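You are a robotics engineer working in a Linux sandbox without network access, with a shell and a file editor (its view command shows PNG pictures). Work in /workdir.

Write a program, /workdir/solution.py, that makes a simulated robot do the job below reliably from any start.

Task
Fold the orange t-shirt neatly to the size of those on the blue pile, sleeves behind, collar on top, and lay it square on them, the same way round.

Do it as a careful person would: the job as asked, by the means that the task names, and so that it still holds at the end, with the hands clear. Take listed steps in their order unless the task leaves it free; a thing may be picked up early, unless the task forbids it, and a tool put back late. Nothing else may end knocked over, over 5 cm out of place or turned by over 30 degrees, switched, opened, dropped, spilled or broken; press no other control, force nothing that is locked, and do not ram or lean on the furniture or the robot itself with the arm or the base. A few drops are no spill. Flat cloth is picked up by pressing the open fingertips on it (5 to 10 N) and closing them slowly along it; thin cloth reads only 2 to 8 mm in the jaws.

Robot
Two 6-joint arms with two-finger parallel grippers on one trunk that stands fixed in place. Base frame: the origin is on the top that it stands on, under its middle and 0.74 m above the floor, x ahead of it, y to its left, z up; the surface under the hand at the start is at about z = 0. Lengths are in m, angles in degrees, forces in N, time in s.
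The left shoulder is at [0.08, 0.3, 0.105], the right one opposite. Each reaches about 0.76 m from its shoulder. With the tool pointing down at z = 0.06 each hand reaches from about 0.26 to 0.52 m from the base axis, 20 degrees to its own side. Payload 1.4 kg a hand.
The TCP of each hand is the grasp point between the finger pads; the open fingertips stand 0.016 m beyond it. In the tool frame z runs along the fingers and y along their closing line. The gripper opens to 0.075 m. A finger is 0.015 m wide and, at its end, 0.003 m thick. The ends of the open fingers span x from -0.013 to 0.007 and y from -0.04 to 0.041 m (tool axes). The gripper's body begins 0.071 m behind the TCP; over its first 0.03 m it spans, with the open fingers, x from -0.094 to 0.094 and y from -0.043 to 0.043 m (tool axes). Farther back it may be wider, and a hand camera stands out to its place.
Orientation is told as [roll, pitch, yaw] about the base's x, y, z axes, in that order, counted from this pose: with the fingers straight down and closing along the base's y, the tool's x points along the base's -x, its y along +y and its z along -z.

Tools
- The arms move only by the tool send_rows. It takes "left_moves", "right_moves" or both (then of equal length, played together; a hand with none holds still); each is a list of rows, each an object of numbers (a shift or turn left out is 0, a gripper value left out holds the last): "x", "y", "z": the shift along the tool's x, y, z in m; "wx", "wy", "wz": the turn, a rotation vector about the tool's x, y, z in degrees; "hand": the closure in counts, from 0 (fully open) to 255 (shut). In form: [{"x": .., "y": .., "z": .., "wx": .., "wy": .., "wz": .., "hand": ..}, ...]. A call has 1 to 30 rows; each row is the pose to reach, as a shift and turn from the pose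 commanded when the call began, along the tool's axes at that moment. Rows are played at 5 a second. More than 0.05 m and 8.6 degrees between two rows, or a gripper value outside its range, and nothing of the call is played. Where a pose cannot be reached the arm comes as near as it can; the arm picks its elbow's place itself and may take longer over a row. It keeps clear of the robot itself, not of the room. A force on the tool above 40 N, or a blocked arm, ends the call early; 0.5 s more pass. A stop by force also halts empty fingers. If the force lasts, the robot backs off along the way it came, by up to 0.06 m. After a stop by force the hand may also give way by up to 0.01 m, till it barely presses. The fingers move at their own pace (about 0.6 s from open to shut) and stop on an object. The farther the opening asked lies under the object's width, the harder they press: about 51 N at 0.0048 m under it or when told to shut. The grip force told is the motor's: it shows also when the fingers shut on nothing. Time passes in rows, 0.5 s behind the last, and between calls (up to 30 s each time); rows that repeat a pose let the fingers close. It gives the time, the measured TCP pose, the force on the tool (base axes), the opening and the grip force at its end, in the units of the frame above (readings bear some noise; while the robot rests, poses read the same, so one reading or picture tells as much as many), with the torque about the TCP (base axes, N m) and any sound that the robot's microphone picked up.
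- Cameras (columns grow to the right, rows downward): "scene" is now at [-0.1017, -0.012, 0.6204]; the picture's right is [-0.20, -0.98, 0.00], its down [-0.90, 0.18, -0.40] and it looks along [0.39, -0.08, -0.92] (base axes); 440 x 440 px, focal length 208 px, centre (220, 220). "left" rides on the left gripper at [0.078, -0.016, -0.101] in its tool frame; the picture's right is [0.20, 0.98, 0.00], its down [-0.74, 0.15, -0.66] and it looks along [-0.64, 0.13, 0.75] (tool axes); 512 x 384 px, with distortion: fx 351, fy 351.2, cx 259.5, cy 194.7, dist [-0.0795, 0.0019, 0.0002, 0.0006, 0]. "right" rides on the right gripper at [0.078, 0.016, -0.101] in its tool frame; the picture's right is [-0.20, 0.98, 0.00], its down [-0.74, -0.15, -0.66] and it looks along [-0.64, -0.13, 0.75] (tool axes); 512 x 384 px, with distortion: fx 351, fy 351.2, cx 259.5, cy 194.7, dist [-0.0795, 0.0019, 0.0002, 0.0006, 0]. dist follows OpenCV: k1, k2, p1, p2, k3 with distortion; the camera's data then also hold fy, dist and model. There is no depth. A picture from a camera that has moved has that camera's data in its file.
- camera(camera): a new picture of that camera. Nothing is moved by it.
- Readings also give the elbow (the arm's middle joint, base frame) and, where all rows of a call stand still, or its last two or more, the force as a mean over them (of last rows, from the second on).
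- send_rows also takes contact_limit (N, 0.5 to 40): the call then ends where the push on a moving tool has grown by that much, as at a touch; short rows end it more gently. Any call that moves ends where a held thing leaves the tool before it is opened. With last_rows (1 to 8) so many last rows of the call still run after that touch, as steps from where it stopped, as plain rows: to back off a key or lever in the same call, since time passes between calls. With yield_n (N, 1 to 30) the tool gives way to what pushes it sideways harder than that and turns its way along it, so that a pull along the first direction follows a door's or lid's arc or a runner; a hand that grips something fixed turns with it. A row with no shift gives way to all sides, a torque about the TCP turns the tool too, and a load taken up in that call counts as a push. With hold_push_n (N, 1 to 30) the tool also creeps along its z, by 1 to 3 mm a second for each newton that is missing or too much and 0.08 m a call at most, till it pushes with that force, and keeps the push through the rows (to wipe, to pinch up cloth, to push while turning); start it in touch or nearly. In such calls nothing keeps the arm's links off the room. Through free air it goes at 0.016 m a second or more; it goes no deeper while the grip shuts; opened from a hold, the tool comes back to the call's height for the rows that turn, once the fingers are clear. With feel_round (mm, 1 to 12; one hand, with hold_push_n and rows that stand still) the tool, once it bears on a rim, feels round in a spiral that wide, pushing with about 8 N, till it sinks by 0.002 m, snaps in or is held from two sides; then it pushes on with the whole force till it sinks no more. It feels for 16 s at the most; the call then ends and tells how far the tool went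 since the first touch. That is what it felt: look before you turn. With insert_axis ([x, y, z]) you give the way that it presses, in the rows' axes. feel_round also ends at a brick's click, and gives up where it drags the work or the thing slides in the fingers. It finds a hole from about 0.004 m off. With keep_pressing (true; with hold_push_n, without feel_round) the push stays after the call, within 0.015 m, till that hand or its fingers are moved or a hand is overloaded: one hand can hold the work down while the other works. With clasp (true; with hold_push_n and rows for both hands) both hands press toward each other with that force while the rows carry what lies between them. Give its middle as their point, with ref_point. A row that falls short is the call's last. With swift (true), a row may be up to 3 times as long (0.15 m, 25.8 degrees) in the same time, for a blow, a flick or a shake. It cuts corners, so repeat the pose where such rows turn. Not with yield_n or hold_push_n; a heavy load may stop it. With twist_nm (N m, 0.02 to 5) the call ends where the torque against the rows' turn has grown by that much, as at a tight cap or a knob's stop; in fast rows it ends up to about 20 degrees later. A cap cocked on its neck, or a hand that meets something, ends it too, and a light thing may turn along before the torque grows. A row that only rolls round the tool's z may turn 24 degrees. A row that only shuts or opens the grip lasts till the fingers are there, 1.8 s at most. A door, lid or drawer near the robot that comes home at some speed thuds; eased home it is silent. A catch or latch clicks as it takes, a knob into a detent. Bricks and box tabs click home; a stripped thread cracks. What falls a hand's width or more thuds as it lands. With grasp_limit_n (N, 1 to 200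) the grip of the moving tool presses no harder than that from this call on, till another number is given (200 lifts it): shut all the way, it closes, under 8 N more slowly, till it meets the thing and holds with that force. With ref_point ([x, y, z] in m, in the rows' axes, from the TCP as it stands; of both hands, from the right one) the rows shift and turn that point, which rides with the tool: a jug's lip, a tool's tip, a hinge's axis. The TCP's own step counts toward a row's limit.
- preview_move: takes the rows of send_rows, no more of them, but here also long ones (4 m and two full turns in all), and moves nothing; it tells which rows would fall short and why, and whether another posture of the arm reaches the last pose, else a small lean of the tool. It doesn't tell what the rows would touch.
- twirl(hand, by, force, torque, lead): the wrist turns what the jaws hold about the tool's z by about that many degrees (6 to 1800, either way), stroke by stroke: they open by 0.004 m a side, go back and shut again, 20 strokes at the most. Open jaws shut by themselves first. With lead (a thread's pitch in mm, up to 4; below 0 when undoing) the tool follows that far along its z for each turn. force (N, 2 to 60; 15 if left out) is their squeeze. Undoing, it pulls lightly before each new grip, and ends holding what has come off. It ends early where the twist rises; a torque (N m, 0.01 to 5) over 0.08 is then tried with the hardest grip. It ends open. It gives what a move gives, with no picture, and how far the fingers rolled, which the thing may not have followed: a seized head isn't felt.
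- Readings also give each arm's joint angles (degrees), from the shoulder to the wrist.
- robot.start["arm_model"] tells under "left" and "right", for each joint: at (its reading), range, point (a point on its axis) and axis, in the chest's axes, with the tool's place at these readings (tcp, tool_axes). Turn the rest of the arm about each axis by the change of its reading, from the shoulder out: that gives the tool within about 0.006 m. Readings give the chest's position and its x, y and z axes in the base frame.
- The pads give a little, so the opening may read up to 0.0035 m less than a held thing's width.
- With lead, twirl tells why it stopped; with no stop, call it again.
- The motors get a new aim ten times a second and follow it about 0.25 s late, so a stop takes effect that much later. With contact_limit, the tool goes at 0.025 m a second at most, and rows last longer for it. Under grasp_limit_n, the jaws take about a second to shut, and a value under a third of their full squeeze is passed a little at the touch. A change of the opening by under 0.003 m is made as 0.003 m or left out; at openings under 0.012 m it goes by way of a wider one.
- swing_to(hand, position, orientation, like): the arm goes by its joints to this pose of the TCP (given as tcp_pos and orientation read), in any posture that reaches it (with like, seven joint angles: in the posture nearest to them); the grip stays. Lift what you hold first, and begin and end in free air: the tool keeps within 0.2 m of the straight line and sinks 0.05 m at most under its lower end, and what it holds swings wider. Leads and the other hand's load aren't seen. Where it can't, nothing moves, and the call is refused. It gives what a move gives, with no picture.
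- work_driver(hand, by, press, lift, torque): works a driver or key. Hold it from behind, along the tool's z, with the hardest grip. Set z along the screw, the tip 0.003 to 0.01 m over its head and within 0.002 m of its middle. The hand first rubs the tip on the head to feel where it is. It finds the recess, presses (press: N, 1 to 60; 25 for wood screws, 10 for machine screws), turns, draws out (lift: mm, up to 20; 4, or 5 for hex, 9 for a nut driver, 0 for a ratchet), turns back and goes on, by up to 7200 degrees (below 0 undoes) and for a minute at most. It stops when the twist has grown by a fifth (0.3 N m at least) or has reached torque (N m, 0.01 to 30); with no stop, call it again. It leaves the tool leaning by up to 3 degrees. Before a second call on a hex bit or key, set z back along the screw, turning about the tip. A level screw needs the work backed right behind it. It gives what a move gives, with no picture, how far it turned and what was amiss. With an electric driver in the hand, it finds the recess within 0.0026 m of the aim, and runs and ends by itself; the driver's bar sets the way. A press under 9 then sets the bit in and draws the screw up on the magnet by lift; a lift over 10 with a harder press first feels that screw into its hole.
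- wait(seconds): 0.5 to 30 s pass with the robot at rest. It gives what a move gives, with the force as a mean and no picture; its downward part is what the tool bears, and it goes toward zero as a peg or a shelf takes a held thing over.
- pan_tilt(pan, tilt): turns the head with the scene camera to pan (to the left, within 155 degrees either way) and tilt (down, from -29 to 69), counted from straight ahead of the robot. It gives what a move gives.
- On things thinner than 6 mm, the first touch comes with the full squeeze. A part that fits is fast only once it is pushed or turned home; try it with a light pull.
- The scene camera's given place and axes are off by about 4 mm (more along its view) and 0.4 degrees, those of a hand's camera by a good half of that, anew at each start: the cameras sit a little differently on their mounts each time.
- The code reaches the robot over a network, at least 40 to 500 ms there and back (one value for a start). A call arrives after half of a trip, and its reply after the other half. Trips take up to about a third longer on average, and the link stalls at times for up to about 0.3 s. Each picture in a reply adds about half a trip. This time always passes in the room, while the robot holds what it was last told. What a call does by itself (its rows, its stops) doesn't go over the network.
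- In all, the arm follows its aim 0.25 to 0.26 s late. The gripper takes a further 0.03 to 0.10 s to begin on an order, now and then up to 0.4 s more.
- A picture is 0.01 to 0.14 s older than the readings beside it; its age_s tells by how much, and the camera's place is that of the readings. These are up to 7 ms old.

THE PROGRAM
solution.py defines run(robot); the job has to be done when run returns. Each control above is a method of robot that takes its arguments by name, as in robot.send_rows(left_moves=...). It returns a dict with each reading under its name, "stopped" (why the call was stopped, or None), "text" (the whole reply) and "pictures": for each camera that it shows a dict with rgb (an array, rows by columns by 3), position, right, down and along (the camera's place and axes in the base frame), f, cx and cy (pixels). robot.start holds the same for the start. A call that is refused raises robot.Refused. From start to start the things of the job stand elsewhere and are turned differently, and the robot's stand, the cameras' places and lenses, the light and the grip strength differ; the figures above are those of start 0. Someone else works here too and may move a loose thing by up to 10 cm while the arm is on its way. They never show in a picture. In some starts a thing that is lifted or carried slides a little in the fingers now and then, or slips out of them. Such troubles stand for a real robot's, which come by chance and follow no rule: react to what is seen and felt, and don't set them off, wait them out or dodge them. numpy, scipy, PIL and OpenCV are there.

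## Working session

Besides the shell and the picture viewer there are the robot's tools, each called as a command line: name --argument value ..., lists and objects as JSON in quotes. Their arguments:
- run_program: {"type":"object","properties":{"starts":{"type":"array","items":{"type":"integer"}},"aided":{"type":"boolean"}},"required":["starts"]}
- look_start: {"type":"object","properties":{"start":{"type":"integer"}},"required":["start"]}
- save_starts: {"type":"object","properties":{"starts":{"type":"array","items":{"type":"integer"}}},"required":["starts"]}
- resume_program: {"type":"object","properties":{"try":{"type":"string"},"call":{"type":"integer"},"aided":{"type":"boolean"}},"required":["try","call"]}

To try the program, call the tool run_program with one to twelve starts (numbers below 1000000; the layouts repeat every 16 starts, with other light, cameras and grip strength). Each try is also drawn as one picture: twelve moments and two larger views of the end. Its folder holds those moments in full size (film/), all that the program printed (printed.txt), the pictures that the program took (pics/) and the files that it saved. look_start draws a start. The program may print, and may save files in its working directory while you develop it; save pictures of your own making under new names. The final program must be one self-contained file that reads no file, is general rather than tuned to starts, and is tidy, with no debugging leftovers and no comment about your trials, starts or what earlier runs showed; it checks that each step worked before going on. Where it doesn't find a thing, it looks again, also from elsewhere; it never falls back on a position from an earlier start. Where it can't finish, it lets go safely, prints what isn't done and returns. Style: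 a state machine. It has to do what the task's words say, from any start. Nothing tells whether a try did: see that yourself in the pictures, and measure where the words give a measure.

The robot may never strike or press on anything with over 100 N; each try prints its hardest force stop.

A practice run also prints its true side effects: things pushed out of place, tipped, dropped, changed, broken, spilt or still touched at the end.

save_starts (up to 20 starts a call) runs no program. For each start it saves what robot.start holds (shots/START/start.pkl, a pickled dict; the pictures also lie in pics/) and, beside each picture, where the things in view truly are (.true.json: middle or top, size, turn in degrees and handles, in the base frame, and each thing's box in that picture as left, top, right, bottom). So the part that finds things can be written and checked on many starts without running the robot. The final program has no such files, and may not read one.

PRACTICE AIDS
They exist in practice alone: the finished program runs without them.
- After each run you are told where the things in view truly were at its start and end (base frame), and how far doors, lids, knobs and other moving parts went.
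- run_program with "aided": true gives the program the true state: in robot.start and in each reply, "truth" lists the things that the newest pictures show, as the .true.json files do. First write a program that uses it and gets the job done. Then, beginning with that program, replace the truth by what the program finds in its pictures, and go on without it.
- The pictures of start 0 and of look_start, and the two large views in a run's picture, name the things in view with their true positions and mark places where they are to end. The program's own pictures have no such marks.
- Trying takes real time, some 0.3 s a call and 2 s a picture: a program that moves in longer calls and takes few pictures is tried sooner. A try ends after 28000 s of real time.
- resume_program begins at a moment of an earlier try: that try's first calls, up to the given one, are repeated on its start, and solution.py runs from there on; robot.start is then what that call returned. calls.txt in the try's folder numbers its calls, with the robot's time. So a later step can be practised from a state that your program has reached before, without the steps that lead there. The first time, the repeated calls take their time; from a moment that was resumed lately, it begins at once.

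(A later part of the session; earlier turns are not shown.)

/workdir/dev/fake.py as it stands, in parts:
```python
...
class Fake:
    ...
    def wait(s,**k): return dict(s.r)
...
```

```bash
cd /workdir; cat src/a_arm.py
```

```text
import contextlib
import itertools

import cv2
import numpy as np
from scipy import ndimage, optimize
from scipy.spatial.transform import Rotation

# ---------------------------------------------------------------- the arms

SIDES = ("left", "right")
SIGN = {"left": 1, "right": -1}
ARM_BASE = {"left": np.array([0.06, 0.3]), "right": np.array([0.06, -0.3])}
SHOULDER = np.array([0.02, 0.105])          # out from the first axis, and up
UPPER_ARM, FOREARM, FOREARM_BEND = 0.264, 0.2522, np.radians(13.76)
WRIST_LINK = 0.074
TIP_BEYOND_TCP = 0.016
WRIST_TO_TIP = np.array([0.044, 0.0, 0.166 + TIP_BEYOND_TCP])   # tool axes
JOINT_LOW = np.radians([-140, -60, 20, -85, -80, -114])
JOINT_HIGH = np.radians([140, 115, 168, 85, 80, 114])
UPRIGHT = [0, 0, 1]
TOOL_DOWN = np.diag([-1.0, 1.0, -1.0])
TOOL_AHEAD = np.array([[0.0, 0, 1], [0, 1, 0], [-1, 0, 0]])
FULL_OPENING = 0.075
ELBOW_SIDEWAYS = 0.365                      # the elbows may always go this far out
GRIPPER_BALLS = np.array([[0, 0.035, -0.015], [0, -0.035, -0.015], [-0.078, 0.052, -0.073], [-0.078, -0.052, -0.073],
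                          [-0.06, 0, -0.1], [-0.01, 0.055, -0.085], [-0.01, -0.055, -0.085], [0.087, -0.02, -0.122],
                          [-0.045, 0, -0.176]])          # of the left hand; the right one mirrors it
ARM_RADII = np.array([0.018, 0.018, 0.019, 0.019, 0.036, 0.018, 0.018, 0.016, 0.041,    # gripper
                      0.042, 0.049, 0.09, 0.08, 0.04, 0.04])                            # wrist, upper arm, forearm
HULL_BALLS = np.array([[0, 0, -0.1], [-0.075, 0.035, -0.1], [-0.075, -0.035, -0.1], [0.08, 0, -0.124], -WRIST_TO_TIP])
HULL_RADII = np.array([0.05, 0.025, 0.025, 0.028, 0.048])                               # housing, camera, wrist
ARM_ROOM = 0.006                            # kept free between the arms
SWIFT_CLOSING = 0.65                        # a swift row leaves at least this share of the gap between them
HEAD_POST = np.array([[0.024, 0, 0], [-0.194, 0, 0.5]])
ROW_TURN = np.radians(8.1)
STATION_GAPS = (0.05, 0.017)                # the wrist is checked this often along a path; more often where it is tight
WRIST_OFFSETS = np.radians(np.stack(np.meshgrid(
    np.arange(-50, 121, 10), np.arange(-45, 46, 15), np.arange(-45, 46, 15)), -1).reshape(-1, 3))


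class Trouble(Exception):
    """A step that cannot be carried out as planned."""


class Stopped(Trouble):
    """A move that ended early."""


def unit(v):
    v = np.asarray(v, float)
    return v / (np.linalg.norm(v, axis=-1, keepdims=True) + 1e-12)


def heading(v):
    return np.arctan2(v[..., 1], v[..., 0])


def direction(angle):
    return np.stack([np.cos(angle), np.sin(angle)], -1)


def left_of(v):
    return np.asarray(v)[..., ::-1] * [-1, 1]


def at(xy, z):
    return np.insert(np.asarray(xy, float), 2, z, axis=-1)


def turned(axis, angle):
    return Rotation.from_rotvec(unit(axis) * np.asarray(angle, float)[..., None]).as_matrix()


def nearest_turn(angle, to):
    return to + (angle - to + np.pi) % (2 * np.pi) - np.pi


def resampled(values, given, wanted):
    return np.stack([np.interp(wanted, given, column) for column in values.T], -1)


def tool_frame(yaw, tilt):
    """Tool axes with the fingers leaning by tilt toward yaw and closing level, across yaw."""
    angles = np.stack(np.broadcast_arrays(-np.asarray(tilt, float), yaw), -1)
    return Rotation.from_euler("yz", angles).as_matrix() @ TOOL_DOWN


def solve_arm(side, tip, frame):
    """Closed-form inverse kinematics for any number of poses: joints, reachable, elbow, wrist."""
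    wrist = tip - frame @ WRIST_TO_TIP
    out = wrist[..., :2] - ARM_BASE[side]
    swing = np.arctan2(out[..., 1], out[..., 0])
    ahead = np.stack([np.cos(swing), np.sin(swing), 0 * swing], -1)
    across = np.stack([-np.sin(swing), np.cos(swing), 0 * swing], -1)
    fingers = frame[..., 2]
    splay = np.arcsin(np.clip((fingers * across).sum(-1), -1, 1))
    pitch = np.arctan2(fingers[..., 2], (fingers * ahead).sum(-1))
    r = np.linalg.norm(out, axis=-1) - WRIST_LINK * np.cos(pitch) - SHOULDER[0]
    z = wrist[..., 2] - WRIST_LINK * np.sin(pitch) - SHOULDER[1]
    cos_bend = (r * r + z * z - UPPER_ARM ** 2 - FOREARM ** 2) / (2 * UPPER_ARM * FOREARM)
    bend = np.arccos(np.clip(cos_bend, -1, 1))
    upper = np.arctan2(z, r) + np.arctan2(FOREARM * np.sin(bend), UPPER_ARM + FOREARM * np.cos(bend))
    fore = upper - bend - FOREARM_BEND
    below = ahead * np.sin(pitch)[..., None] - np.cos(pitch)[..., None] * [0, 0, 1]
    roll = np.arctan2(-(frame[..., 1] * below).sum(-1), (frame[..., 0] * below).sum(-1))
    joints = np.stack([swing, np.pi / 2 - upper, bend + FOREARM_BEND, fore - pitch, splay, roll], -1)
    elbow = at(ARM_BASE[side], SHOULDER[1]) + ahead * (SHOULDER[0] + UPPER_ARM * np.cos(upper))[..., None]
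    elbow[..., 2] += UPPER_ARM * np.sin(upper)
    reachable = ((joints > JOINT_LOW) & (joints < JOINT_HIGH)).all(-1) & (np.abs(cos_bend) < 0.96)
    return joints, reachable, elbow, wrist


def distance_to_segment(points, a, b):
    along, offset = (b - a)[..., None, :], points - a[..., None, :]
    t = np.clip((offset * along).sum(-1) / (along * along).sum(-1), 0, 1)
    return np.linalg.norm(offset - t[..., None] * along, axis=-1)


def balls_on_hand(tip, frame, centres):
    return tip[..., None, :] + np.swapaxes(frame @ centres.T, -1, -2)


def arm_balls(side, tip, frame):
    joints, _, elbow, wrist = solve_arm(side, tip, frame)
    swing, pitch = joints[..., 0], np.pi / 2 - joints[..., 1:4].sum(-1)
    link = np.stack([np.cos(swing) * np.cos(pitch), np.sin(swing) * np.cos(pitch), np.sin(pitch)], -1)
    back = np.stack([-np.cos(swing) * np.sin(pitch), -np.sin(swing) * np.sin(pitch), np.cos(pitch)], -1)
    upper_arm = elbow + 0.6 * (at(ARM_BASE[side], SHOULDER[1]) - elbow)
    forearm = [elbow + share * (wrist - 0.072 * link - elbow) for share in (0.48, 0.72)]
    gripper = balls_on_hand(tip, frame, GRIPPER_BALLS * [1, SIGN[side], 1])
    return np.concatenate([gripper, np.stack([wrist + 0.065 * back, wrist - 0.072 * link, elbow, upper_arm, *forearm], -2)], -2)


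def room_between(balls, others):
    """The gap between two arms, each given by its balls."""
    gaps = np.linalg.norm(balls[..., :, None, :] - others[..., None, :, :], axis=-1)
    return (gaps - ARM_RADII[:, None] - ARM_RADII).min((-1, -2))


def room_to_body(side, balls):
    """How far the hand stays from its upper arm, from the arms' feet and columns, and from the head's post."""
    hand, elbow = balls[..., :9, :], balls[..., 11, :]
    gaps = [distance_to_segment(hand, at(ARM_BASE[side], SHOULDER[1]), elbow) - 0.052, distance_to_segment(hand, *HEAD_POST) - 0.039]
    for base, girth in ((ARM_BASE[side], 0.057), (ARM_BASE[other(side)], 0.075)):
        foot = at(base, 0.016)
        gaps += [distance_to_segment(hand, foot + [-0.011, 0.06, 0], foot + [-0.011, -0.06, 0]) - 0.064,
                 distance_to_segment(hand, foot, at(base, SHOULDER[1])) - girth]
    wrist = distance_to_segment(balls[..., 9:11, :], *HEAD_POST) - 0.039
    return (np.concatenate([np.min(gaps, 0), wrist], -1) - ARM_RADII[:11]).min(-1)


class Oblong:
    """A rectangle on the table; axis points along its length."""

    def __init__(self, centre, axis, length, width):
        self.centre, self.axis, self.length, self.width = np.asarray(centre, float), unit(axis), length, width

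    def point(self, along, across):
        return self.centre + along * self.axis + across * left_of(self.axis)

    def own(self, xy):
        return (xy - self.centre) @ np.c_[self.axis, left_of(self.axis)]

    def corners(self):
        return self.point(np.array([[0.5], [0.5], [-0.5], [-0.5]]) * self.length, np.array([[0.5], [-0.5], [-0.5], [0.5]]) * self.width)

    def moved(self, centre, axis):
        return Oblong(centre, axis, self.length, self.width)

    def distance(self, xy):
        """Distance from its border, negative inside."""
        beyond = np.abs(self.own(xy)) - [self.length / 2, self.width / 2]
        return np.linalg.norm(np.maximum(beyond, 0), axis=-1) + np.minimum(beyond.max(-1), 0)


class Table:
    """What stands round the hands: the top with its edges, the room at the sides, and the pile."""

    def __init__(self):
        self.far, self.edge, self.room = 0.5, dict.fromkeys(SIDES, 0.4), dict.fromkeys(SIDES, 0.42)
        self.pile, self.pile_top = None, 0.042

    def inside(self, xy):
        return np.minimum.reduce([self.far - xy[..., 0], self.edge["left"] - xy[..., 1], self.edge["right"] + xy[..., 1]])

    def floor(self, xy):
        return self.pile_top * (self.pile.distance(xy) < 0)

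    def usable(self, side, tip, frame, margin=1.0):
        _, reachable, elbow, _ = solve_arm(side, tip, frame)
        hull = balls_on_hand(tip, frame, HULL_BALLS)
        gaps = [hull[..., 2], self.room["left"] - hull[..., 1], self.room["right"] + hull[..., 1]]
        if self.pile is not None:
            gaps.append(np.hypot(np.maximum(self.pile.distance(hull[..., :2]), 0),
                                 np.maximum(hull[..., 2] - self.pile_top, 0)) - 0.008)
        clear = (np.min(gaps, 0) - HULL_RADII).min(-1) > 0.006 * margin
        clear &= SIGN[side] * elbow[..., 1] < max(ELBOW_SIDEWAYS, self.room[side] - 0.06)
        return reachable & clear & (room_to_body(side, arm_balls(side, tip, frame)) > 0.015 * margin)


def wrist_angles(side, tip, frame):
    """Pitch in the arm's plane, splay out of it and roll, the last two kept within their ranges."""
    joints = solve_arm(side, tip, frame)[0]
    pitch = np.pi / 2 - joints[1] - joints[2] - joints[3]
    return np.r_[pitch, np.clip(joints[4:], JOINT_LOW[4:] + 1e-3, JOINT_HIGH[4:] - 1e-3)]


def wrist_frame(side, tip, angles):
    local = Rotation.from_euler("YZX", angles.reshape(-1, 3) * [-1, 1, 1]).as_matrix() @ TOOL_AHEAD
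    local = local.reshape(*angles.shape, 3)
    out = tip[..., :2] - ARM_BASE[side]
    aside = np.clip((local @ WRIST_TO_TIP)[..., 1] / np.linalg.norm(out, axis=-1), -1, 1)
    swing = np.arctan2(out[..., 1], out[..., 0]) - np.arcsin(aside)
    return Rotation.from_euler("z", swing.reshape(-1, 1)).as_matrix().reshape(local.shape) @ local


def eased_wrist(table, side, tips, wanted, others):
    """Wrist angles along a path that keep it in reach and clear, as near to the wanted ones as may be."""
    angles = wanted[1:, None] + WRIST_OFFSETS
    spots = np.broadcast_to(tips[1:, None], angles.shape)
    frames = wrist_frame(side, spots, angles)
    usable = table.usable(side, spots, frames)
    offsets, totals, trail = np.zeros((1, 3)), np.zeros(1), []
    for k, good in enumerate(usable):
        if not good.any():
            raise Trouble(f"the {side} hand cannot reach {tips[k + 1].round(3)}")
        options = WRIST_OFFSETS[good]
        cost = (options ** 2).sum(-1) * (10 if tips[k + 1, 2] < 0.03 else 1)
        if others is not None:
            room = room_between(arm_balls(side, spots[k, good], frames[k, good]), others[k + 1])
            cost = cost + 400 * np.maximum(0, ARM_ROOM + 0.012 - room)
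        best = cost.argsort()[:150]
        steps = totals[:, None] + 4 * ((offsets[:, None] - options[best]) ** 2).sum(-1)
        offsets, totals = options[best], steps.min(0) + cost[best]
        trail.append((offsets, steps.argmin(0)))
    eased, choice = wanted.copy(), totals.argmin()
    for k in range(len(trail), 0, -1):
        eased[k] += trail[k - 1][0][choice]
        choice = trail[k - 1][1][choice]
    return eased


def other(side):
    return SIDES[1 - SIDES.index(side)]


class Hands:
    """Moves the fingertips along paths in the base frame and keeps track of the commanded poses."""

    def __init__(self, robot, table):
        self.robot, self.table = robot, table
        self.reading = robot.start
        self.aim = {side: self.measured(side) for side in SIDES}
        self.opening = dict.fromkeys(SIDES, FULL_OPENING)
        self.adrift = set(SIDES)            # hands whose aims are taken from readings, so some millimetres off

    def measured(self, side):
        frame = Rotation.from_euler("xyz", self.reading[side + "_orientation"], degrees=True).as_matrix() @ TOOL_DOWN
        return np.array(self.reading[side + "_tcp_pos"]) + TIP_BEYOND_TCP * frame[:, 2], frame

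    def tip(self, side):
        return self.aim[side][0].copy()

    def lag(self, side):
        return self.aim[side][0] - self.measured(side)[0]

    def width(self, side):
        return self.reading[side + "_gripper_width"]

    def holds(self, side):
        return self.opening[side] == 0 and self.width(side) > 0.0004

    def picture(self, camera):
        return self.robot.camera(camera=camera)["pictures"][camera]

    def swing(self, side, tip, frame):
        angles = Rotation.from_matrix(frame @ TOOL_DOWN).as_euler("xyz", degrees=True)
        tcp = tip - TIP_BEYOND_TCP * frame[:, 2]
        self.reading = self.robot.swing_to(hand=side, position=tcp.tolist(), orientation=angles.tolist())
        self.aim[side] = (tip, frame)
        self.adrift.discard(side)

    def plan(self, paths, step=0.045, swift=False):
        """Rows for paths: per hand, equally many waypoints (tip, frame or None, opening or None)."""
        waypoints = {side: self._states(side, path) for side, path in paths.items()}
        for gap in STATION_GAPS:
            states = self._timed(waypoints, gap, step, swift)
            if self._room(states).min() > min(ARM_ROOM, self._room({}).min() - 0.002):
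                return {side: list(zip(*self._poses(side, state), state[:, 6])) for side, state in states.items()}
        raise Trouble("the arms would come too near each other")

    def _timed(self, states, gap, step, swift):
        """The eased states, one for each row."""
        lengths = np.max([np.linalg.norm(np.diff(state[:, :3], axis=0), axis=1) for state in states.values()], 0)
        corners = np.r_[0, np.cumsum(np.ceil(lengths / gap + 1e-6))].astype(int)
        states = {side: resampled(state, corners, np.arange(corners[-1] + 1)) for side, state in states.items()}
        self._ease(states)
        fine = np.linspace(0, corners[-1], 8 * corners[-1] + 1)
        steps = {side: resampled(state, np.arange(len(state)), fine) for side, state in states.items()}
        sizes = np.max([self._row_sizes(side, state, step, swift) for side, state in steps.items()], 0)
        if swift:
            sizes = np.maximum(sizes, np.diff(np.log(self._room(steps).clip(0) + 0.02)) / np.log(SWIFT_CLOSING))
        progress = np.r_[0, np.cumsum(sizes + 1e-6)]
        marks = [np.linspace(a, b, int(b - a + 0.999) + 1 + (b - a < 1e-3))[1:]
                 for a, b in zip(progress[8 * corners[:-1]], progress[8 * corners[1:]])]
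        times = np.interp(np.concatenate(marks), progress, fine)
        return {side: resampled(state, np.arange(len(state)), times) for side, state in states.items()}

    def can_follow(self, paths):
        try:
            return bool(self.plan(paths))
        except Trouble:
            return False

    def first_open(self, ways):
        """The first of these paths that the hands can follow."""
        for paths in ways:
            if self.can_follow(paths):
                return paths
        raise Trouble("no way is open to the hands")

    def _states(self, side, path):
        """Tip, wrist angles and opening: as they are now, then at each waypoint."""
        (tip, frame), opening = self.aim[side], self.opening[side]
        states = [np.r_[tip, wrist_angles(side, tip, frame), opening]]
        for tip, new_frame, new_opening in path:
            frame = frame if new_frame is None else new_frame
            opening = opening if new_opening is None else new_opening
            states.append(np.r_[tip, wrist_angles(side, np.asarray(tip, float), frame), opening])
        return np.array(states)

    @staticmethod
    def _poses(side, state):
        return state[:, :3], wrist_frame(side, state[:, :3], state[:, 3:6])

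    def _balls(self, side, states):
        return arm_balls(side, *(self._poses(side, states[side]) if side in states else self.aim[side]))

    def _room(self, states):
        return room_between(*(self._balls(side, states) for side in SIDES))

    def _ease(self, states):
        """Turns the wrists away from what was asked where the reach or the other arm needs it."""
        wanted = {side: state[:, 3:6].copy() for side, state in states.items()}
        for side, state in states.items():
            if not self.table.usable(side, *self._poses(side, state[1:]), margin=0.3).all():
                state[:, 3:6] = eased_wrist(self.table, side, state[:, :3], wanted[side], None)
        for side in 2 * list(states):
            if self._room(states)[1:].min() > ARM_ROOM + 0.004:
                return
            others = np.broadcast_to(self._balls(other(side), states), (len(states[side]), len(ARM_RADII), 3))
            states[side][:, 3:6] = eased_wrist(self.table, side, states[side][:, :3], wanted[side], others)

    def _row_sizes(self, side, state, step, swift):
        tips, frames = self._poses(side, state)
        shifts = np.linalg.norm(np.diff(tips - TIP_BEYOND_TCP * frames[:, :, 2], axis=0), axis=1)
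        turns = Rotation.from_matrix(np.swapaxes(frames[:-1], 1, 2) @ frames[1:]).magnitude()
        return np.maximum(shifts / step, turns / (3 * ROW_TURN if swift else ROW_TURN))

    def follow(self, paths, step=0.045, swift=False):
        self.play(self.plan(paths, step, swift), swift)

    def play(self, rows, swift=False):
        for first in range(0, len(next(iter(rows.values()))), 30):
            call = {"swift": True} if swift else {}
            for side, part in rows.items():
                part = part[first:first + 30]
                call[side + "_moves"] = [self._row(side, *pose) for pose in part]
                self.aim[side], self.opening[side] = part[-1][:2], part[-1][2]
            self.reading = self.robot.send_rows(**call)
            astray = max(np.linalg.norm(self.lag(side)) for side in rows) > 0.05
            if self.reading["stopped"] or astray or "out of reach" in self.reading["text"]:
                self.adrift.update(rows)
                self.aim.update({side: self.measured(side) for side in rows})
                raise Stopped(f"a move ended early: {self.reading['stopped'] or 'it fell short'}")

    def _row(self, side, tip, frame, opening):
        tip0, frame0 = self.aim[side]
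        shift = frame0.T @ (tip - tip0 - TIP_BEYOND_TCP * (frame - frame0)[:, 2])
        turn = Rotation.from_matrix(frame0.T @ frame).as_rotvec(degrees=True)
        values = [*shift, *turn, np.clip(255 * (1 - opening / FULL_OPENING), 0, 255)]
        return dict(zip(("x", "y", "z", "wx", "wy", "wz", "hand"), map(float, values)))
```

```bash
cd /workdir; cp solution.py solution_110.py; cp -r src src_110; grep -E "^  (149) " runs/109_start264/log.txt | cut -c1-40;  grep -E "^  (169) " runs/109_start253/log.txt | cut -c1-40; grep -E "^  (119) " runs/110_start315/log.txt | cut -c1-40; grep -n "def resync" -A22 dev/*.py | head -60; head -5 runs/107_start220/log.txt | cut -c1-200; cat > solution.py <<'E'
import time
def run(robot):
    print(time.time()); robot.wait(seconds=2); print(time.time())
E
```

```text
  149 camera t261.9 w1338 scene oc [[0.2
  169 camera t299.4 w1523 scene oc [[0.1
  119 camera t210.2 w1145 scene oc [[0.3
dev/common.py:8:def resync(robot,here=False,pile=(0.587,0.073,165)):
dev/common.py-9-    robot=Spy(robot)
dev/common.py-10-    robot.start=robot.wait(seconds=0.5)
dev/common.py-11-    T=Table(); T.pile=Oblong(pile[:2],direction(np.radians(pile[2]+90)),0.229,0.189)
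dev/common.py-12-    H=Hands(robot,T)
dev/common.py-13-    for s in SIDES:
dev/common.py-14-        if here: H.swing(s,*H.measured(s)); H.opening[s]=0. if robot.start[s+'_grip_force']>3 else H.width(s)
dev/common.py-15-        else: H.swing(s,*PARK[s])
dev/common.py-16-    return robot,H
dev/common.py-17-def peek(H,side,target,dist=0.2,elev=35):
dev/common.py-18-    "move that hand so that its camera looks at the target, take a picture"
dev/common.py-19-    cam=A([0.078,0.016*(1 if side=='right' else -1),-0.101]); along=A([-0.64,0.13*(-1 if side=='right' else 1),0.75])
dev/common.py-20-    az=heading(target[:2]-ARM_BASE[side]); best=None
dev/common.py-21-    for yaw in az+np.radians([0,-15,15,-30,30,-45,45]):
dev/common.py-22-        F=tool_frame(yaw,np.radians(50-elev)); al=F@along
dev/common.py-23-        tip=target-al*dist-F@cam+F[:,2]*0.016
dev/common.py-24-        tip=tip+[0,0,max(0,0.08-tip[2])]
dev/common.py-25-        if H.table.usable(side,tip,F): break
dev/common.py-26-    H.follow({side:[(tip,F,0.075)]},step=0.08,swift=True)
dev/common.py-27-    H.robot.camera(camera=side)
dev/common.py-28-def let_go(H,sides,gap=0.02):
dev/common.py-29-    P={s:H.aim[s] for s in sides}
dev/common.py-30-    H.follow({s:[(Q+[0,0,0.002],G,gap),(Q-G[:,2]*0.01+[0,0,0.002],G,gap),(Q-G[:,2]*0.035,G,gap),(Q-G[:,2]*0.05+[0,0,0.03],G,gap)] for s,(Q,G) in P.items()})
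--
dev/exp2.py:1:def resync(robot):
dev/exp2.py-2-    robot=Spy(robot)
dev/exp2.py-3-    robot.start=robot.wait(seconds=0.5)
dev/exp2.py-4-    H=Hands(robot)
dev/exp2.py-5-    for s in SIDES: H.swing(s,*PARK[s])
dev/exp2.py-6-    return robot,H
dev/exp2.py-7-def run(robot):
dev/exp2.py-8-    robot,H=resync(robot)
dev/exp2.py-9-    try:
dev/exp2.py-10-        if START==4: G={'left':((0.425,0.0),np.radians(-20)),'right':((0.25,-0.212),np.radians(-62))}; x0,x1,yc=0.56,0.17,-0.06
dev/exp2.py-11-        else: G={'left':((0.262,0.203),np.radians(60)),'right':((0.428,-0.04),np.radians(12))}; x0,x1,yc=0.5,0.15,0.0
dev/exp2.py-12-        F={s:best_frame(s,np.array(G[s][0]),G[s][1],slack=10)[1] for s in SIDES}
dev/exp2.py-13-        robot.note({s:(np.degrees(heading(-F[s][:2,0])).round(),F[s][:,2].round(2)) for s in SIDES})
dev/exp2.py-14-        pinch(H,{s:(np.array(G[s][0]),F[s]) for s in SIDES},0.04)
dev/exp2.py-15-        for s in SIDES: robot.camera(camera=s)
dev/exp2.py-16-        D=np.linalg.norm(np.array(G['left'][0])-G['right'][0])+0.005
dev/exp2.py-17-        u=np.array(G['left'][0])-G['right'][0]; turn=Rotation.from_euler('z',np.pi/2-heading(u)).as_matrix()
dev/exp2.py-18-        sg={'left':1,'right':-1}
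dev/exp2.py-19-        H.follow({s:[(at(H.tip(s),0.1),None,None),(np.array([0.42,yc+sg[s]*D/2,0.44]),turn@F[s],None)] for s in SIDES})
dev/exp2.py-20-        H.follow({s:[(np.array([0.42,yc+sg[s]*D/2,z]),turn@F[s],None) for z in (0.35,0.44,0.35,0.44,0.44)] for s in SIDES},step=0.14,swift=True)
dev/exp2.py-21-        robot.camera(camera='scene')
dev/exp2.py-22-        H.follow({s:[(np.array([x0,yc+sg[s]*D/2,0.38]),turn@F[s],None),(np.array([x1+0.05,yc+sg[s]*D/2,0.04]),turn@F[s],None),(np.array([x1,yc+sg[s]*D/2,0.008]),None,None)] for s in SIDES})
dev/exp2.py-23-        robot.camera(camera='scene')
#0 t0 STATE inspect
  1 send_rows t218.3 w1 L [0.3819, 0.3074, 0.3426] F[0.1, 0.4, 1.5] w0.0748 g0 R [0.3827, -0.3118, 0.3438] F[0.2, -0.7, -0.9] w0.0749 g0 n=1
  2 swing_to t219.5 w2 R [0.3836, -0.3093, 0.3449] F[-2.1, -1.1, -3.1] w0.0749 g0
  3 swing_to t220.7 w2 L [0.3836, 0.3094, 0.3439] F[-1.9, -1.2, -1.8] w0.0748 g0
  4 pan_tilt t222.1 w3
```

resume_program --try "109_start253" --call 2 --aided true

```text
start 253: the program ran to its end; ended at 5 s after 1 calls; force stops 0; side effects: none; picture: runs/111_start253/film.png
truly, at the start (base frame, m): orange t-shirt middle [0.205, 0.106, 0.028], its own corners (two of the hem, then the upper outer ends) [[0.27, 0.109, 0.002], [0.215, 0.183, 0.002], [0.178, 0.199, 0.001], [0.273, 0.042, 0.001]], the middle of its top edge [0.103, 0.094, 0.002], 20% lying open; folded blue t-shirt middle [0.277, -0.289, 0.031], turned 109.0 degrees; folded blue t-shirt middle [0.268, -0.299, 0.01], turned 106.0 degrees
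truly, at the end (base frame, m): orange t-shirt middle [0.205, 0.106, 0.028], its own corners (two of the hem, then the upper outer ends) [[0.27, 0.109, 0.002], [0.215, 0.183, 0.002], [0.178, 0.199, 0.001], [0.273, 0.042, 0.001]], the middle of its top edge [0.103, 0.094, 0.002], 20% lying open; folded blue t-shirt middle [0.277, -0.289, 0.031], turned 109.0 degrees; folded blue t-shirt middle [0.268, -0.299, 0.01], turned 106.0 degrees
1798225486.3885016
1798225487.309507
```

resume_program --try "109_start264" --call 2 --aided true

```text
start 264: the program ran to its end; ended at 5 s after 1 calls; force stops 0; side effects: none; picture: runs/112_start264/film.png
truly, at the start (base frame, m): orange t-shirt middle [0.347, 0.228, 0.028], its own corners (two of the hem, then the upper outer ends) [[0.41, 0.211, 0.002], [0.381, 0.298, 0.002], [0.35, 0.325, 0.001], [0.392, 0.146, 0.001]], the middle of its top edge [0.247, 0.248, 0.002], 21% lying open; folded blue t-shirt middle [0.226, -0.108, 0.031], turned 109.0 degrees; folded blue t-shirt middle [0.218, -0.118, 0.01], turned 106.0 degrees
truly, at the end (base frame, m): orange t-shirt middle [0.347, 0.228, 0.028], its own corners (two of the hem, then the upper outer ends) [[0.41, 0.211, 0.002], [0.381, 0.298, 0.002], [0.35, 0.325, 0.001], [0.392, 0.146, 0.001]], the middle of its top edge [0.247, 0.248, 0.002], 21% lying open; folded blue t-shirt middle [0.226, -0.108, 0.031], turned 109.0 degrees; folded blue t-shirt middle [0.218, -0.118, 0.01], turned 106.0 degrees
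1798225508.8934
1798225509.7310345
```

```bash
cd /workdir; cp solution_110.py solution.py; for d in runs/110_*; do tail -n 40 $d/log.txt | grep -E "^  [0-9]+ " | tail -1 | awk -v d=$d '{t=substr($3,2); w=substr($4,2); printf "%s t=%s w=%s ratio %.2f\n", d,t,w,w/t}'; done; grep -E "TRUE|SEEN" runs/110_start{280,285,301,317,283,299,315}/log.txt runs/10[89]_start{232,237,264,269,253}/log.txt 2>/dev/null| cut -c6-170; grep "no way" runs/110_start296/log.txt | cut -c1-130 | awk '{$1="";$2="";print}' | sort | uniq -c | sort -rn | head -24; python3 dev/sheet.py 110 't(19[6-9]|2[0-2]).*' 330 280; cp /tmp/a.png /tmp/b.png; python3 dev/sheet.py 110 't(1[0-9]|2[0-9]|3[0-3])[0-9]_.*' 250 301
```

```text
runs/110_start272 t=732.0 w=3528 ratio 4.82
runs/110_start277 t=729.6 w=3601 ratio 4.94
runs/110_start280 t=741.3 w=3508 ratio 4.73
runs/110_start283 t=786.6 w=4000 ratio 5.09
runs/110_start285 t=753.8 w=3847 ratio 5.10
runs/110_start287 t=324.9 w=1695 ratio 5.22
runs/110_start296 t=760.7 w=3748 ratio 4.93
runs/110_start299 t=732.4 w=3617 ratio 4.94
runs/110_start301 t=826.0 w=4081 ratio 4.94
runs/110_start312 t=732.1 w=3700 ratio 5.05
runs/110_start315 t=478.2 w=2710 ratio 5.67
runs/110_start317 t=726.1 w=3727 ratio 5.13
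110_start280/log.txt:#191 t419 SEEN (array([ 0.009, -0.003]), '3')
110_start280/log.txt:#191 t419 TRUE mid [0.007 0.011] turn -4 size 0.159 x 0.213 neck [-0.078 -0.006] top 0.089 pile [0.226, -0.108] 109.0
110_start280/log.txt:#193 t423 SEEN (array([0.01, 0.  ]), '0')
110_start280/log.txt:#193 t423 TRUE mid [0.008 0.013] turn -5 size 0.159 x 0.209 neck [-0.078 -0.006] top 0.088 pile [0.226, -0.108] 109.0
110_start280/log.txt:#314 t732 SEEN (array([-0.001,  0.013]), '-2')
110_start280/log.txt:#314 t732 TRUE mid [0.022 0.052] turn 1 size 0.173 x 0.183 neck [-0.089  0.088] top 0.087 pile [0.208, -0.169] 106.0
110_start280/log.txt:#316 t736 SEEN (array([0.002, 0.003]), '2')
110_start280/log.txt:#316 t736 TRUE mid [0.019 0.049] turn 1 size 0.164 x 0.192 neck [-0.089  0.087] top 0.087 pile [0.208, -0.169] 106.0
110_start285/log.txt:#425 t740 SEEN (array([ 0.004, -0.005]), '10')
110_start285/log.txt:#425 t740 TRUE mid [-0.005 -0.   ] turn 1 size 0.161 x 0.202 neck [-0.108  0.006] top 0.088 pile [0.277, -0.289] 109.0
110_start285/log.txt:#427 t743 SEEN (array([ 0.005, -0.007]), '5')
110_start285/log.txt:#427 t743 TRUE mid [-0.002 -0.002] turn -1 size 0.162 x 0.204 neck [-0.105  0.009] top 0.087 pile [0.277, -0.289] 109.0
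110_start285/log.txt:#429 t746 SEEN (array([ 0.002, -0.003]), '5')
110_start285/log.txt:#429 t746 TRUE mid [-0.001 -0.002] turn -2 size 0.158 x 0.207 neck [-0.102  0.012] top 0.086 pile [0.277, -0.289] 109.0
110_start301/log.txt:#453 t813 SEEN (array([ 0.007, -0.   ]), '6')
110_start301/log.txt:#453 t813 TRUE mid [0.008 0.01 ] turn 1 size 0.169 x 0.193 neck [-0.103 -0.005] top 0.089 pile [0.277, -0.289] 109.0
110_start301/log.txt:#455 t816 SEEN (array([ 0.009, -0.002]), '7')
110_start301/log.txt:#455 t816 TRUE mid [0.011 0.009] turn -1 size 0.168 x 0.194 neck [-0.101 -0.002] top 0.09 pile [0.277, -0.289] 109.0
110_start301/log.txt:#457 t819 SEEN (array([ 0.007, -0.002]), '4')
110_start301/log.txt:#457 t819 TRUE mid [0.014 0.007] turn -3 size 0.170 x 0.192 neck [-0.099  0.   ] top 0.089 pile [0.277, -0.289] 109.0
110_start317/log.txt:#296 t638 SEEN (array([ 0.006, -0.003]), '11')
110_start317/log.txt:#296 t638 TRUE mid [0.008 0.002] turn 4 size 0.162 x 0.194 neck [-0.1    0.006] top 0.093 pile [0.277, -0.289] 109.0
110_start317/log.txt:#298 t641 SEEN (array([ 0.005, -0.004]), '7')
110_start317/log.txt:#298 t641 TRUE mid [0.007 0.001] turn 1 size 0.165 x 0.192 neck [-0.096  0.009] top 0.09 pile [0.277, -0.289] 109.0
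110_start317/log.txt:#300 t644 SEEN (array([ 0.006, -0.005]), '5')
110_start317/log.txt:#300 t644 TRUE mid [ 0.008 -0.001] turn -1 size 0.163 x 0.192 neck [-0.093  0.011] top 0.087 pile [0.277, -0.289] 109.0
110_start283/log.txt:#198 t354 SEEN None
110_start283/log.txt:#198 t354 TRUE mid [-0.045  0.011] turn 3 size 0.162 x 0.179 neck [-0.13  0.02] top 0.097 pile [0.592, 0.081] 164.0
110_start283/log.txt:#428 t783 SEEN None
110_start283/log.txt:#428 t783 TRUE mid [-0.002 -0.004] turn 13 size 0.171 x 0.199 neck [-0.104 -0.031] top 0.116 pile [0.598, 0.085] 165.0
110_start299/log.txt:#189 t375 SEEN None
110_start299/log.txt:#189 t375 TRUE mid [-0.017  0.003] turn 1 size 0.172 x 0.191 neck [-0.121 -0.003] top 0.105 pile [0.588, 0.073] 165.0
110_start315/log.txt:#128 t234 SEEN None
110_start315/log.txt:#128 t234 TRUE mid [-0.002 -0.025] turn 10 size 0.172 x 0.160 neck [-0.095 -0.054] top 0.115 pile [0.587, 0.074] 165.0
110_start315/log.txt:#267 t471 SEEN None
110_start315/log.txt:#267 t471 TRUE mid [-0.016  0.016] turn 6 size 0.148 x 0.180 neck [-0.099  0.009] top 0.097 pile [0.587, 0.074] 165.0
108_start232/log.txt:#192 t362 SEEN [0.007 0.011] 3
108_start232/log.txt:#192 t362 TRUE mid [0.001 0.006] turn 3 size 0.177 x 0.183 neck [-0.099  0.027] top 0.084 pile [0.226, -0.108] 109.0
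108_start232/log.txt:#194 t365 SEEN [0.01  0.002] 0
108_start232/log.txt:#194 t365 TRUE mid [0.003 0.001] turn -1 size 0.175 x 0.187 neck [-0.092  0.023] top 0.083 pile [0.226, -0.108] 109.0
108_start232/log.txt:#348 t656 SEEN [0.002 0.001] 0
108_start232/log.txt:#348 t656 TRUE mid [-0.004  0.011] turn 4 size 0.156 x 0.203 neck [-0.099  0.012] top 0.084 pile [0.226, -0.108] 109.0
108_start237/log.txt:#219 t452 SEEN [ 0.016 -0.008] -6
108_start237/log.txt:#219 t452 TRUE mid [ 0.014 -0.017] turn -2 size 0.170 x 0.201 neck [-0.096 -0.015] top 0.085 pile [0.277, -0.289] 109.0
108_start237/log.txt:#221 t455 SEEN [0.019 0.002] -2
108_start237/log.txt:#221 t455 TRUE mid [ 0.022 -0.011] turn -1 size 0.175 x 0.195 neck [-0.091 -0.013] top 0.084 pile [0.277, -0.289] 109.0
108_start237/log.txt:#223 t459 SEEN [0.019 0.002] -2
108_start237/log.txt:#223 t459 TRUE mid [ 0.023 -0.012] turn -0 size 0.175 x 0.194 neck [-0.091 -0.014] top 0.084 pile [0.277, -0.289] 109.0
108_start237/log.txt:#361 t740 SEEN [ 0.01  -0.004] -5
108_start237/log.txt:#361 t740 TRUE mid [ 0.019 -0.02 ] turn 7 size 0.159 x 0.217 neck [-0.091 -0.019] top 0.088 pile [0.277, -0.289] 109.0
108_start237/log.txt:#363 t744 SEEN [0.014 0.   ] -1
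108_start237/log.txt:#363 t744 TRUE mid [ 0.023 -0.016] turn 10 size 0.159 x 0.215 neck [-0.088 -0.022] top 0.086 pile [0.277, -0.289] 109.0
108_start237/log.txt:#365 t747 SEEN [0.015 0.002] -1
108_start237/log.txt:#365 t747 TRUE mid [ 0.022 -0.016] turn 10 size 0.157 x 0.217 neck [-0.088 -0.022] top 0.086 pile [0.277, -0.289] 109.0
109_start264/log.txt:#158 t286 SEEN (array([0.002, 0.001]), '1')
109_start264/log.txt:#158 t286 TRUE mid [-0.005  0.009] turn 1 size 0.162 x 0.208 neck [-0.099  0.016] top 0.086 pile [0.226, -0.108] 109.0
109_start264/log.txt:#332 t611 SEEN (array([ 0.002, -0.001]), '0')
109_start264/log.txt:#332 t611 TRUE mid [-0.01  -0.002] turn 1 size 0.150 x 0.196 neck [-0.093  0.021] top 0.09 pile [0.226, -0.108] 109.0
109_start269/log.txt:#211 t450 SEEN (array([0.001, 0.009]), '-3')
109_start269/log.txt:#211 t450 TRUE mid [-0.003  0.013] turn 6 size 0.187 x 0.207 neck [-0.118 -0.027] top 0.089 pile [0.277, -0.289] 109.0
109_start269/log.txt:#213 t454 SEEN (array([-0.001,  0.008]), '-4')
109_start269/log.txt:#213 t454 TRUE mid [-0.002  0.012] turn 6 size 0.185 x 0.203 neck [-0.118 -0.028] top 0.085 pile [0.277, -0.289] 109.0
109_start269/log.txt:#215 t458 SEEN (array([0.003, 0.005]), '-3')
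109_start269/log.txt:#215 t458 TRUE mid [-0.     0.007] turn 6 size 0.177 x 0.207 neck [-0.112 -0.034] top 0.086 pile [0.277, -0.289] 109.0
109_start253/log.txt:#178 t322 SEEN (array([0.003, 0.   ]), '3')
109_start253/log.txt:#178 t322 TRUE mid [0.006 0.016] turn -1 size 0.176 x 0.192 neck [-0.115  0.015] top 0.092 pile [0.278, -0.29] 110.0
109_start253/log.txt:#409 t730 SEEN (array([ 0.006, -0.002]), '-2')
109_start253/log.txt:#409 t730 TRUE mid [0.003 0.003] turn 1 size 0.183 x 0.173 neck [-0.108 -0.007] top 0.095 pile [0.278, -0.29] 110.0
      3   no way 7.7 0.25 1 the hands would be in each other's way
      3   no way 6.2 0.22 1 the hands would be in each other's way
      3   no way 4.8 0.16 0 the hands would be in each other's way
      3   no way 4.7 0.07 0 the hands would be in each other's way
      3   no way 4.3 0.13 0 the hands would be in each other's way
      3   no way 4.3 0.10 0 the hands would be in each other's way
      3   no way 3.9 0.07 0.5 the hands would be in each other's way
      3   no way 3.5 0.13 0.5 the hands would be in each other's way
      3   no way 3.3 0.16 1 the hands would be in each other's way
      3   no way 3.2 0.07 1 the hands would be in each other's way
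      3   no way 2.8 0.13 1 the hands would be in each other's way
      3   no way 2.8 0.10 1 the hands would be in each other's way
      2   no way 7.0 0.22 0.5 the hands would be in each other's way
      2   no way 6.3 0.19 0 the hands would be in each other's way
      2   no way 5.5 0.19 0.5 the hands would be in each other's way
      2   no way 4.8 0.19 1 the hands would be in each other's way
      2   no way 4.0 0.16 0.5 the hands would be in each other's way
      2   no way 3.6 0.10 0.5 the hands would be in each other's way
      1   no way 7.6 0.25 1 the hands would be in each other's way
      1   no way 7.2 0.07 0 the hands would be in each other's way
      1   no way 7.1 0.22 0.5 the hands would be in each other's way
      1   no way 6.9 0.22 0.5 the hands would be in each other's way
      1   no way 6.5 0.07 0.5 the hands would be in each other's way
      1   no way 6.4 0.19 0 the hands would be in each other's way
```

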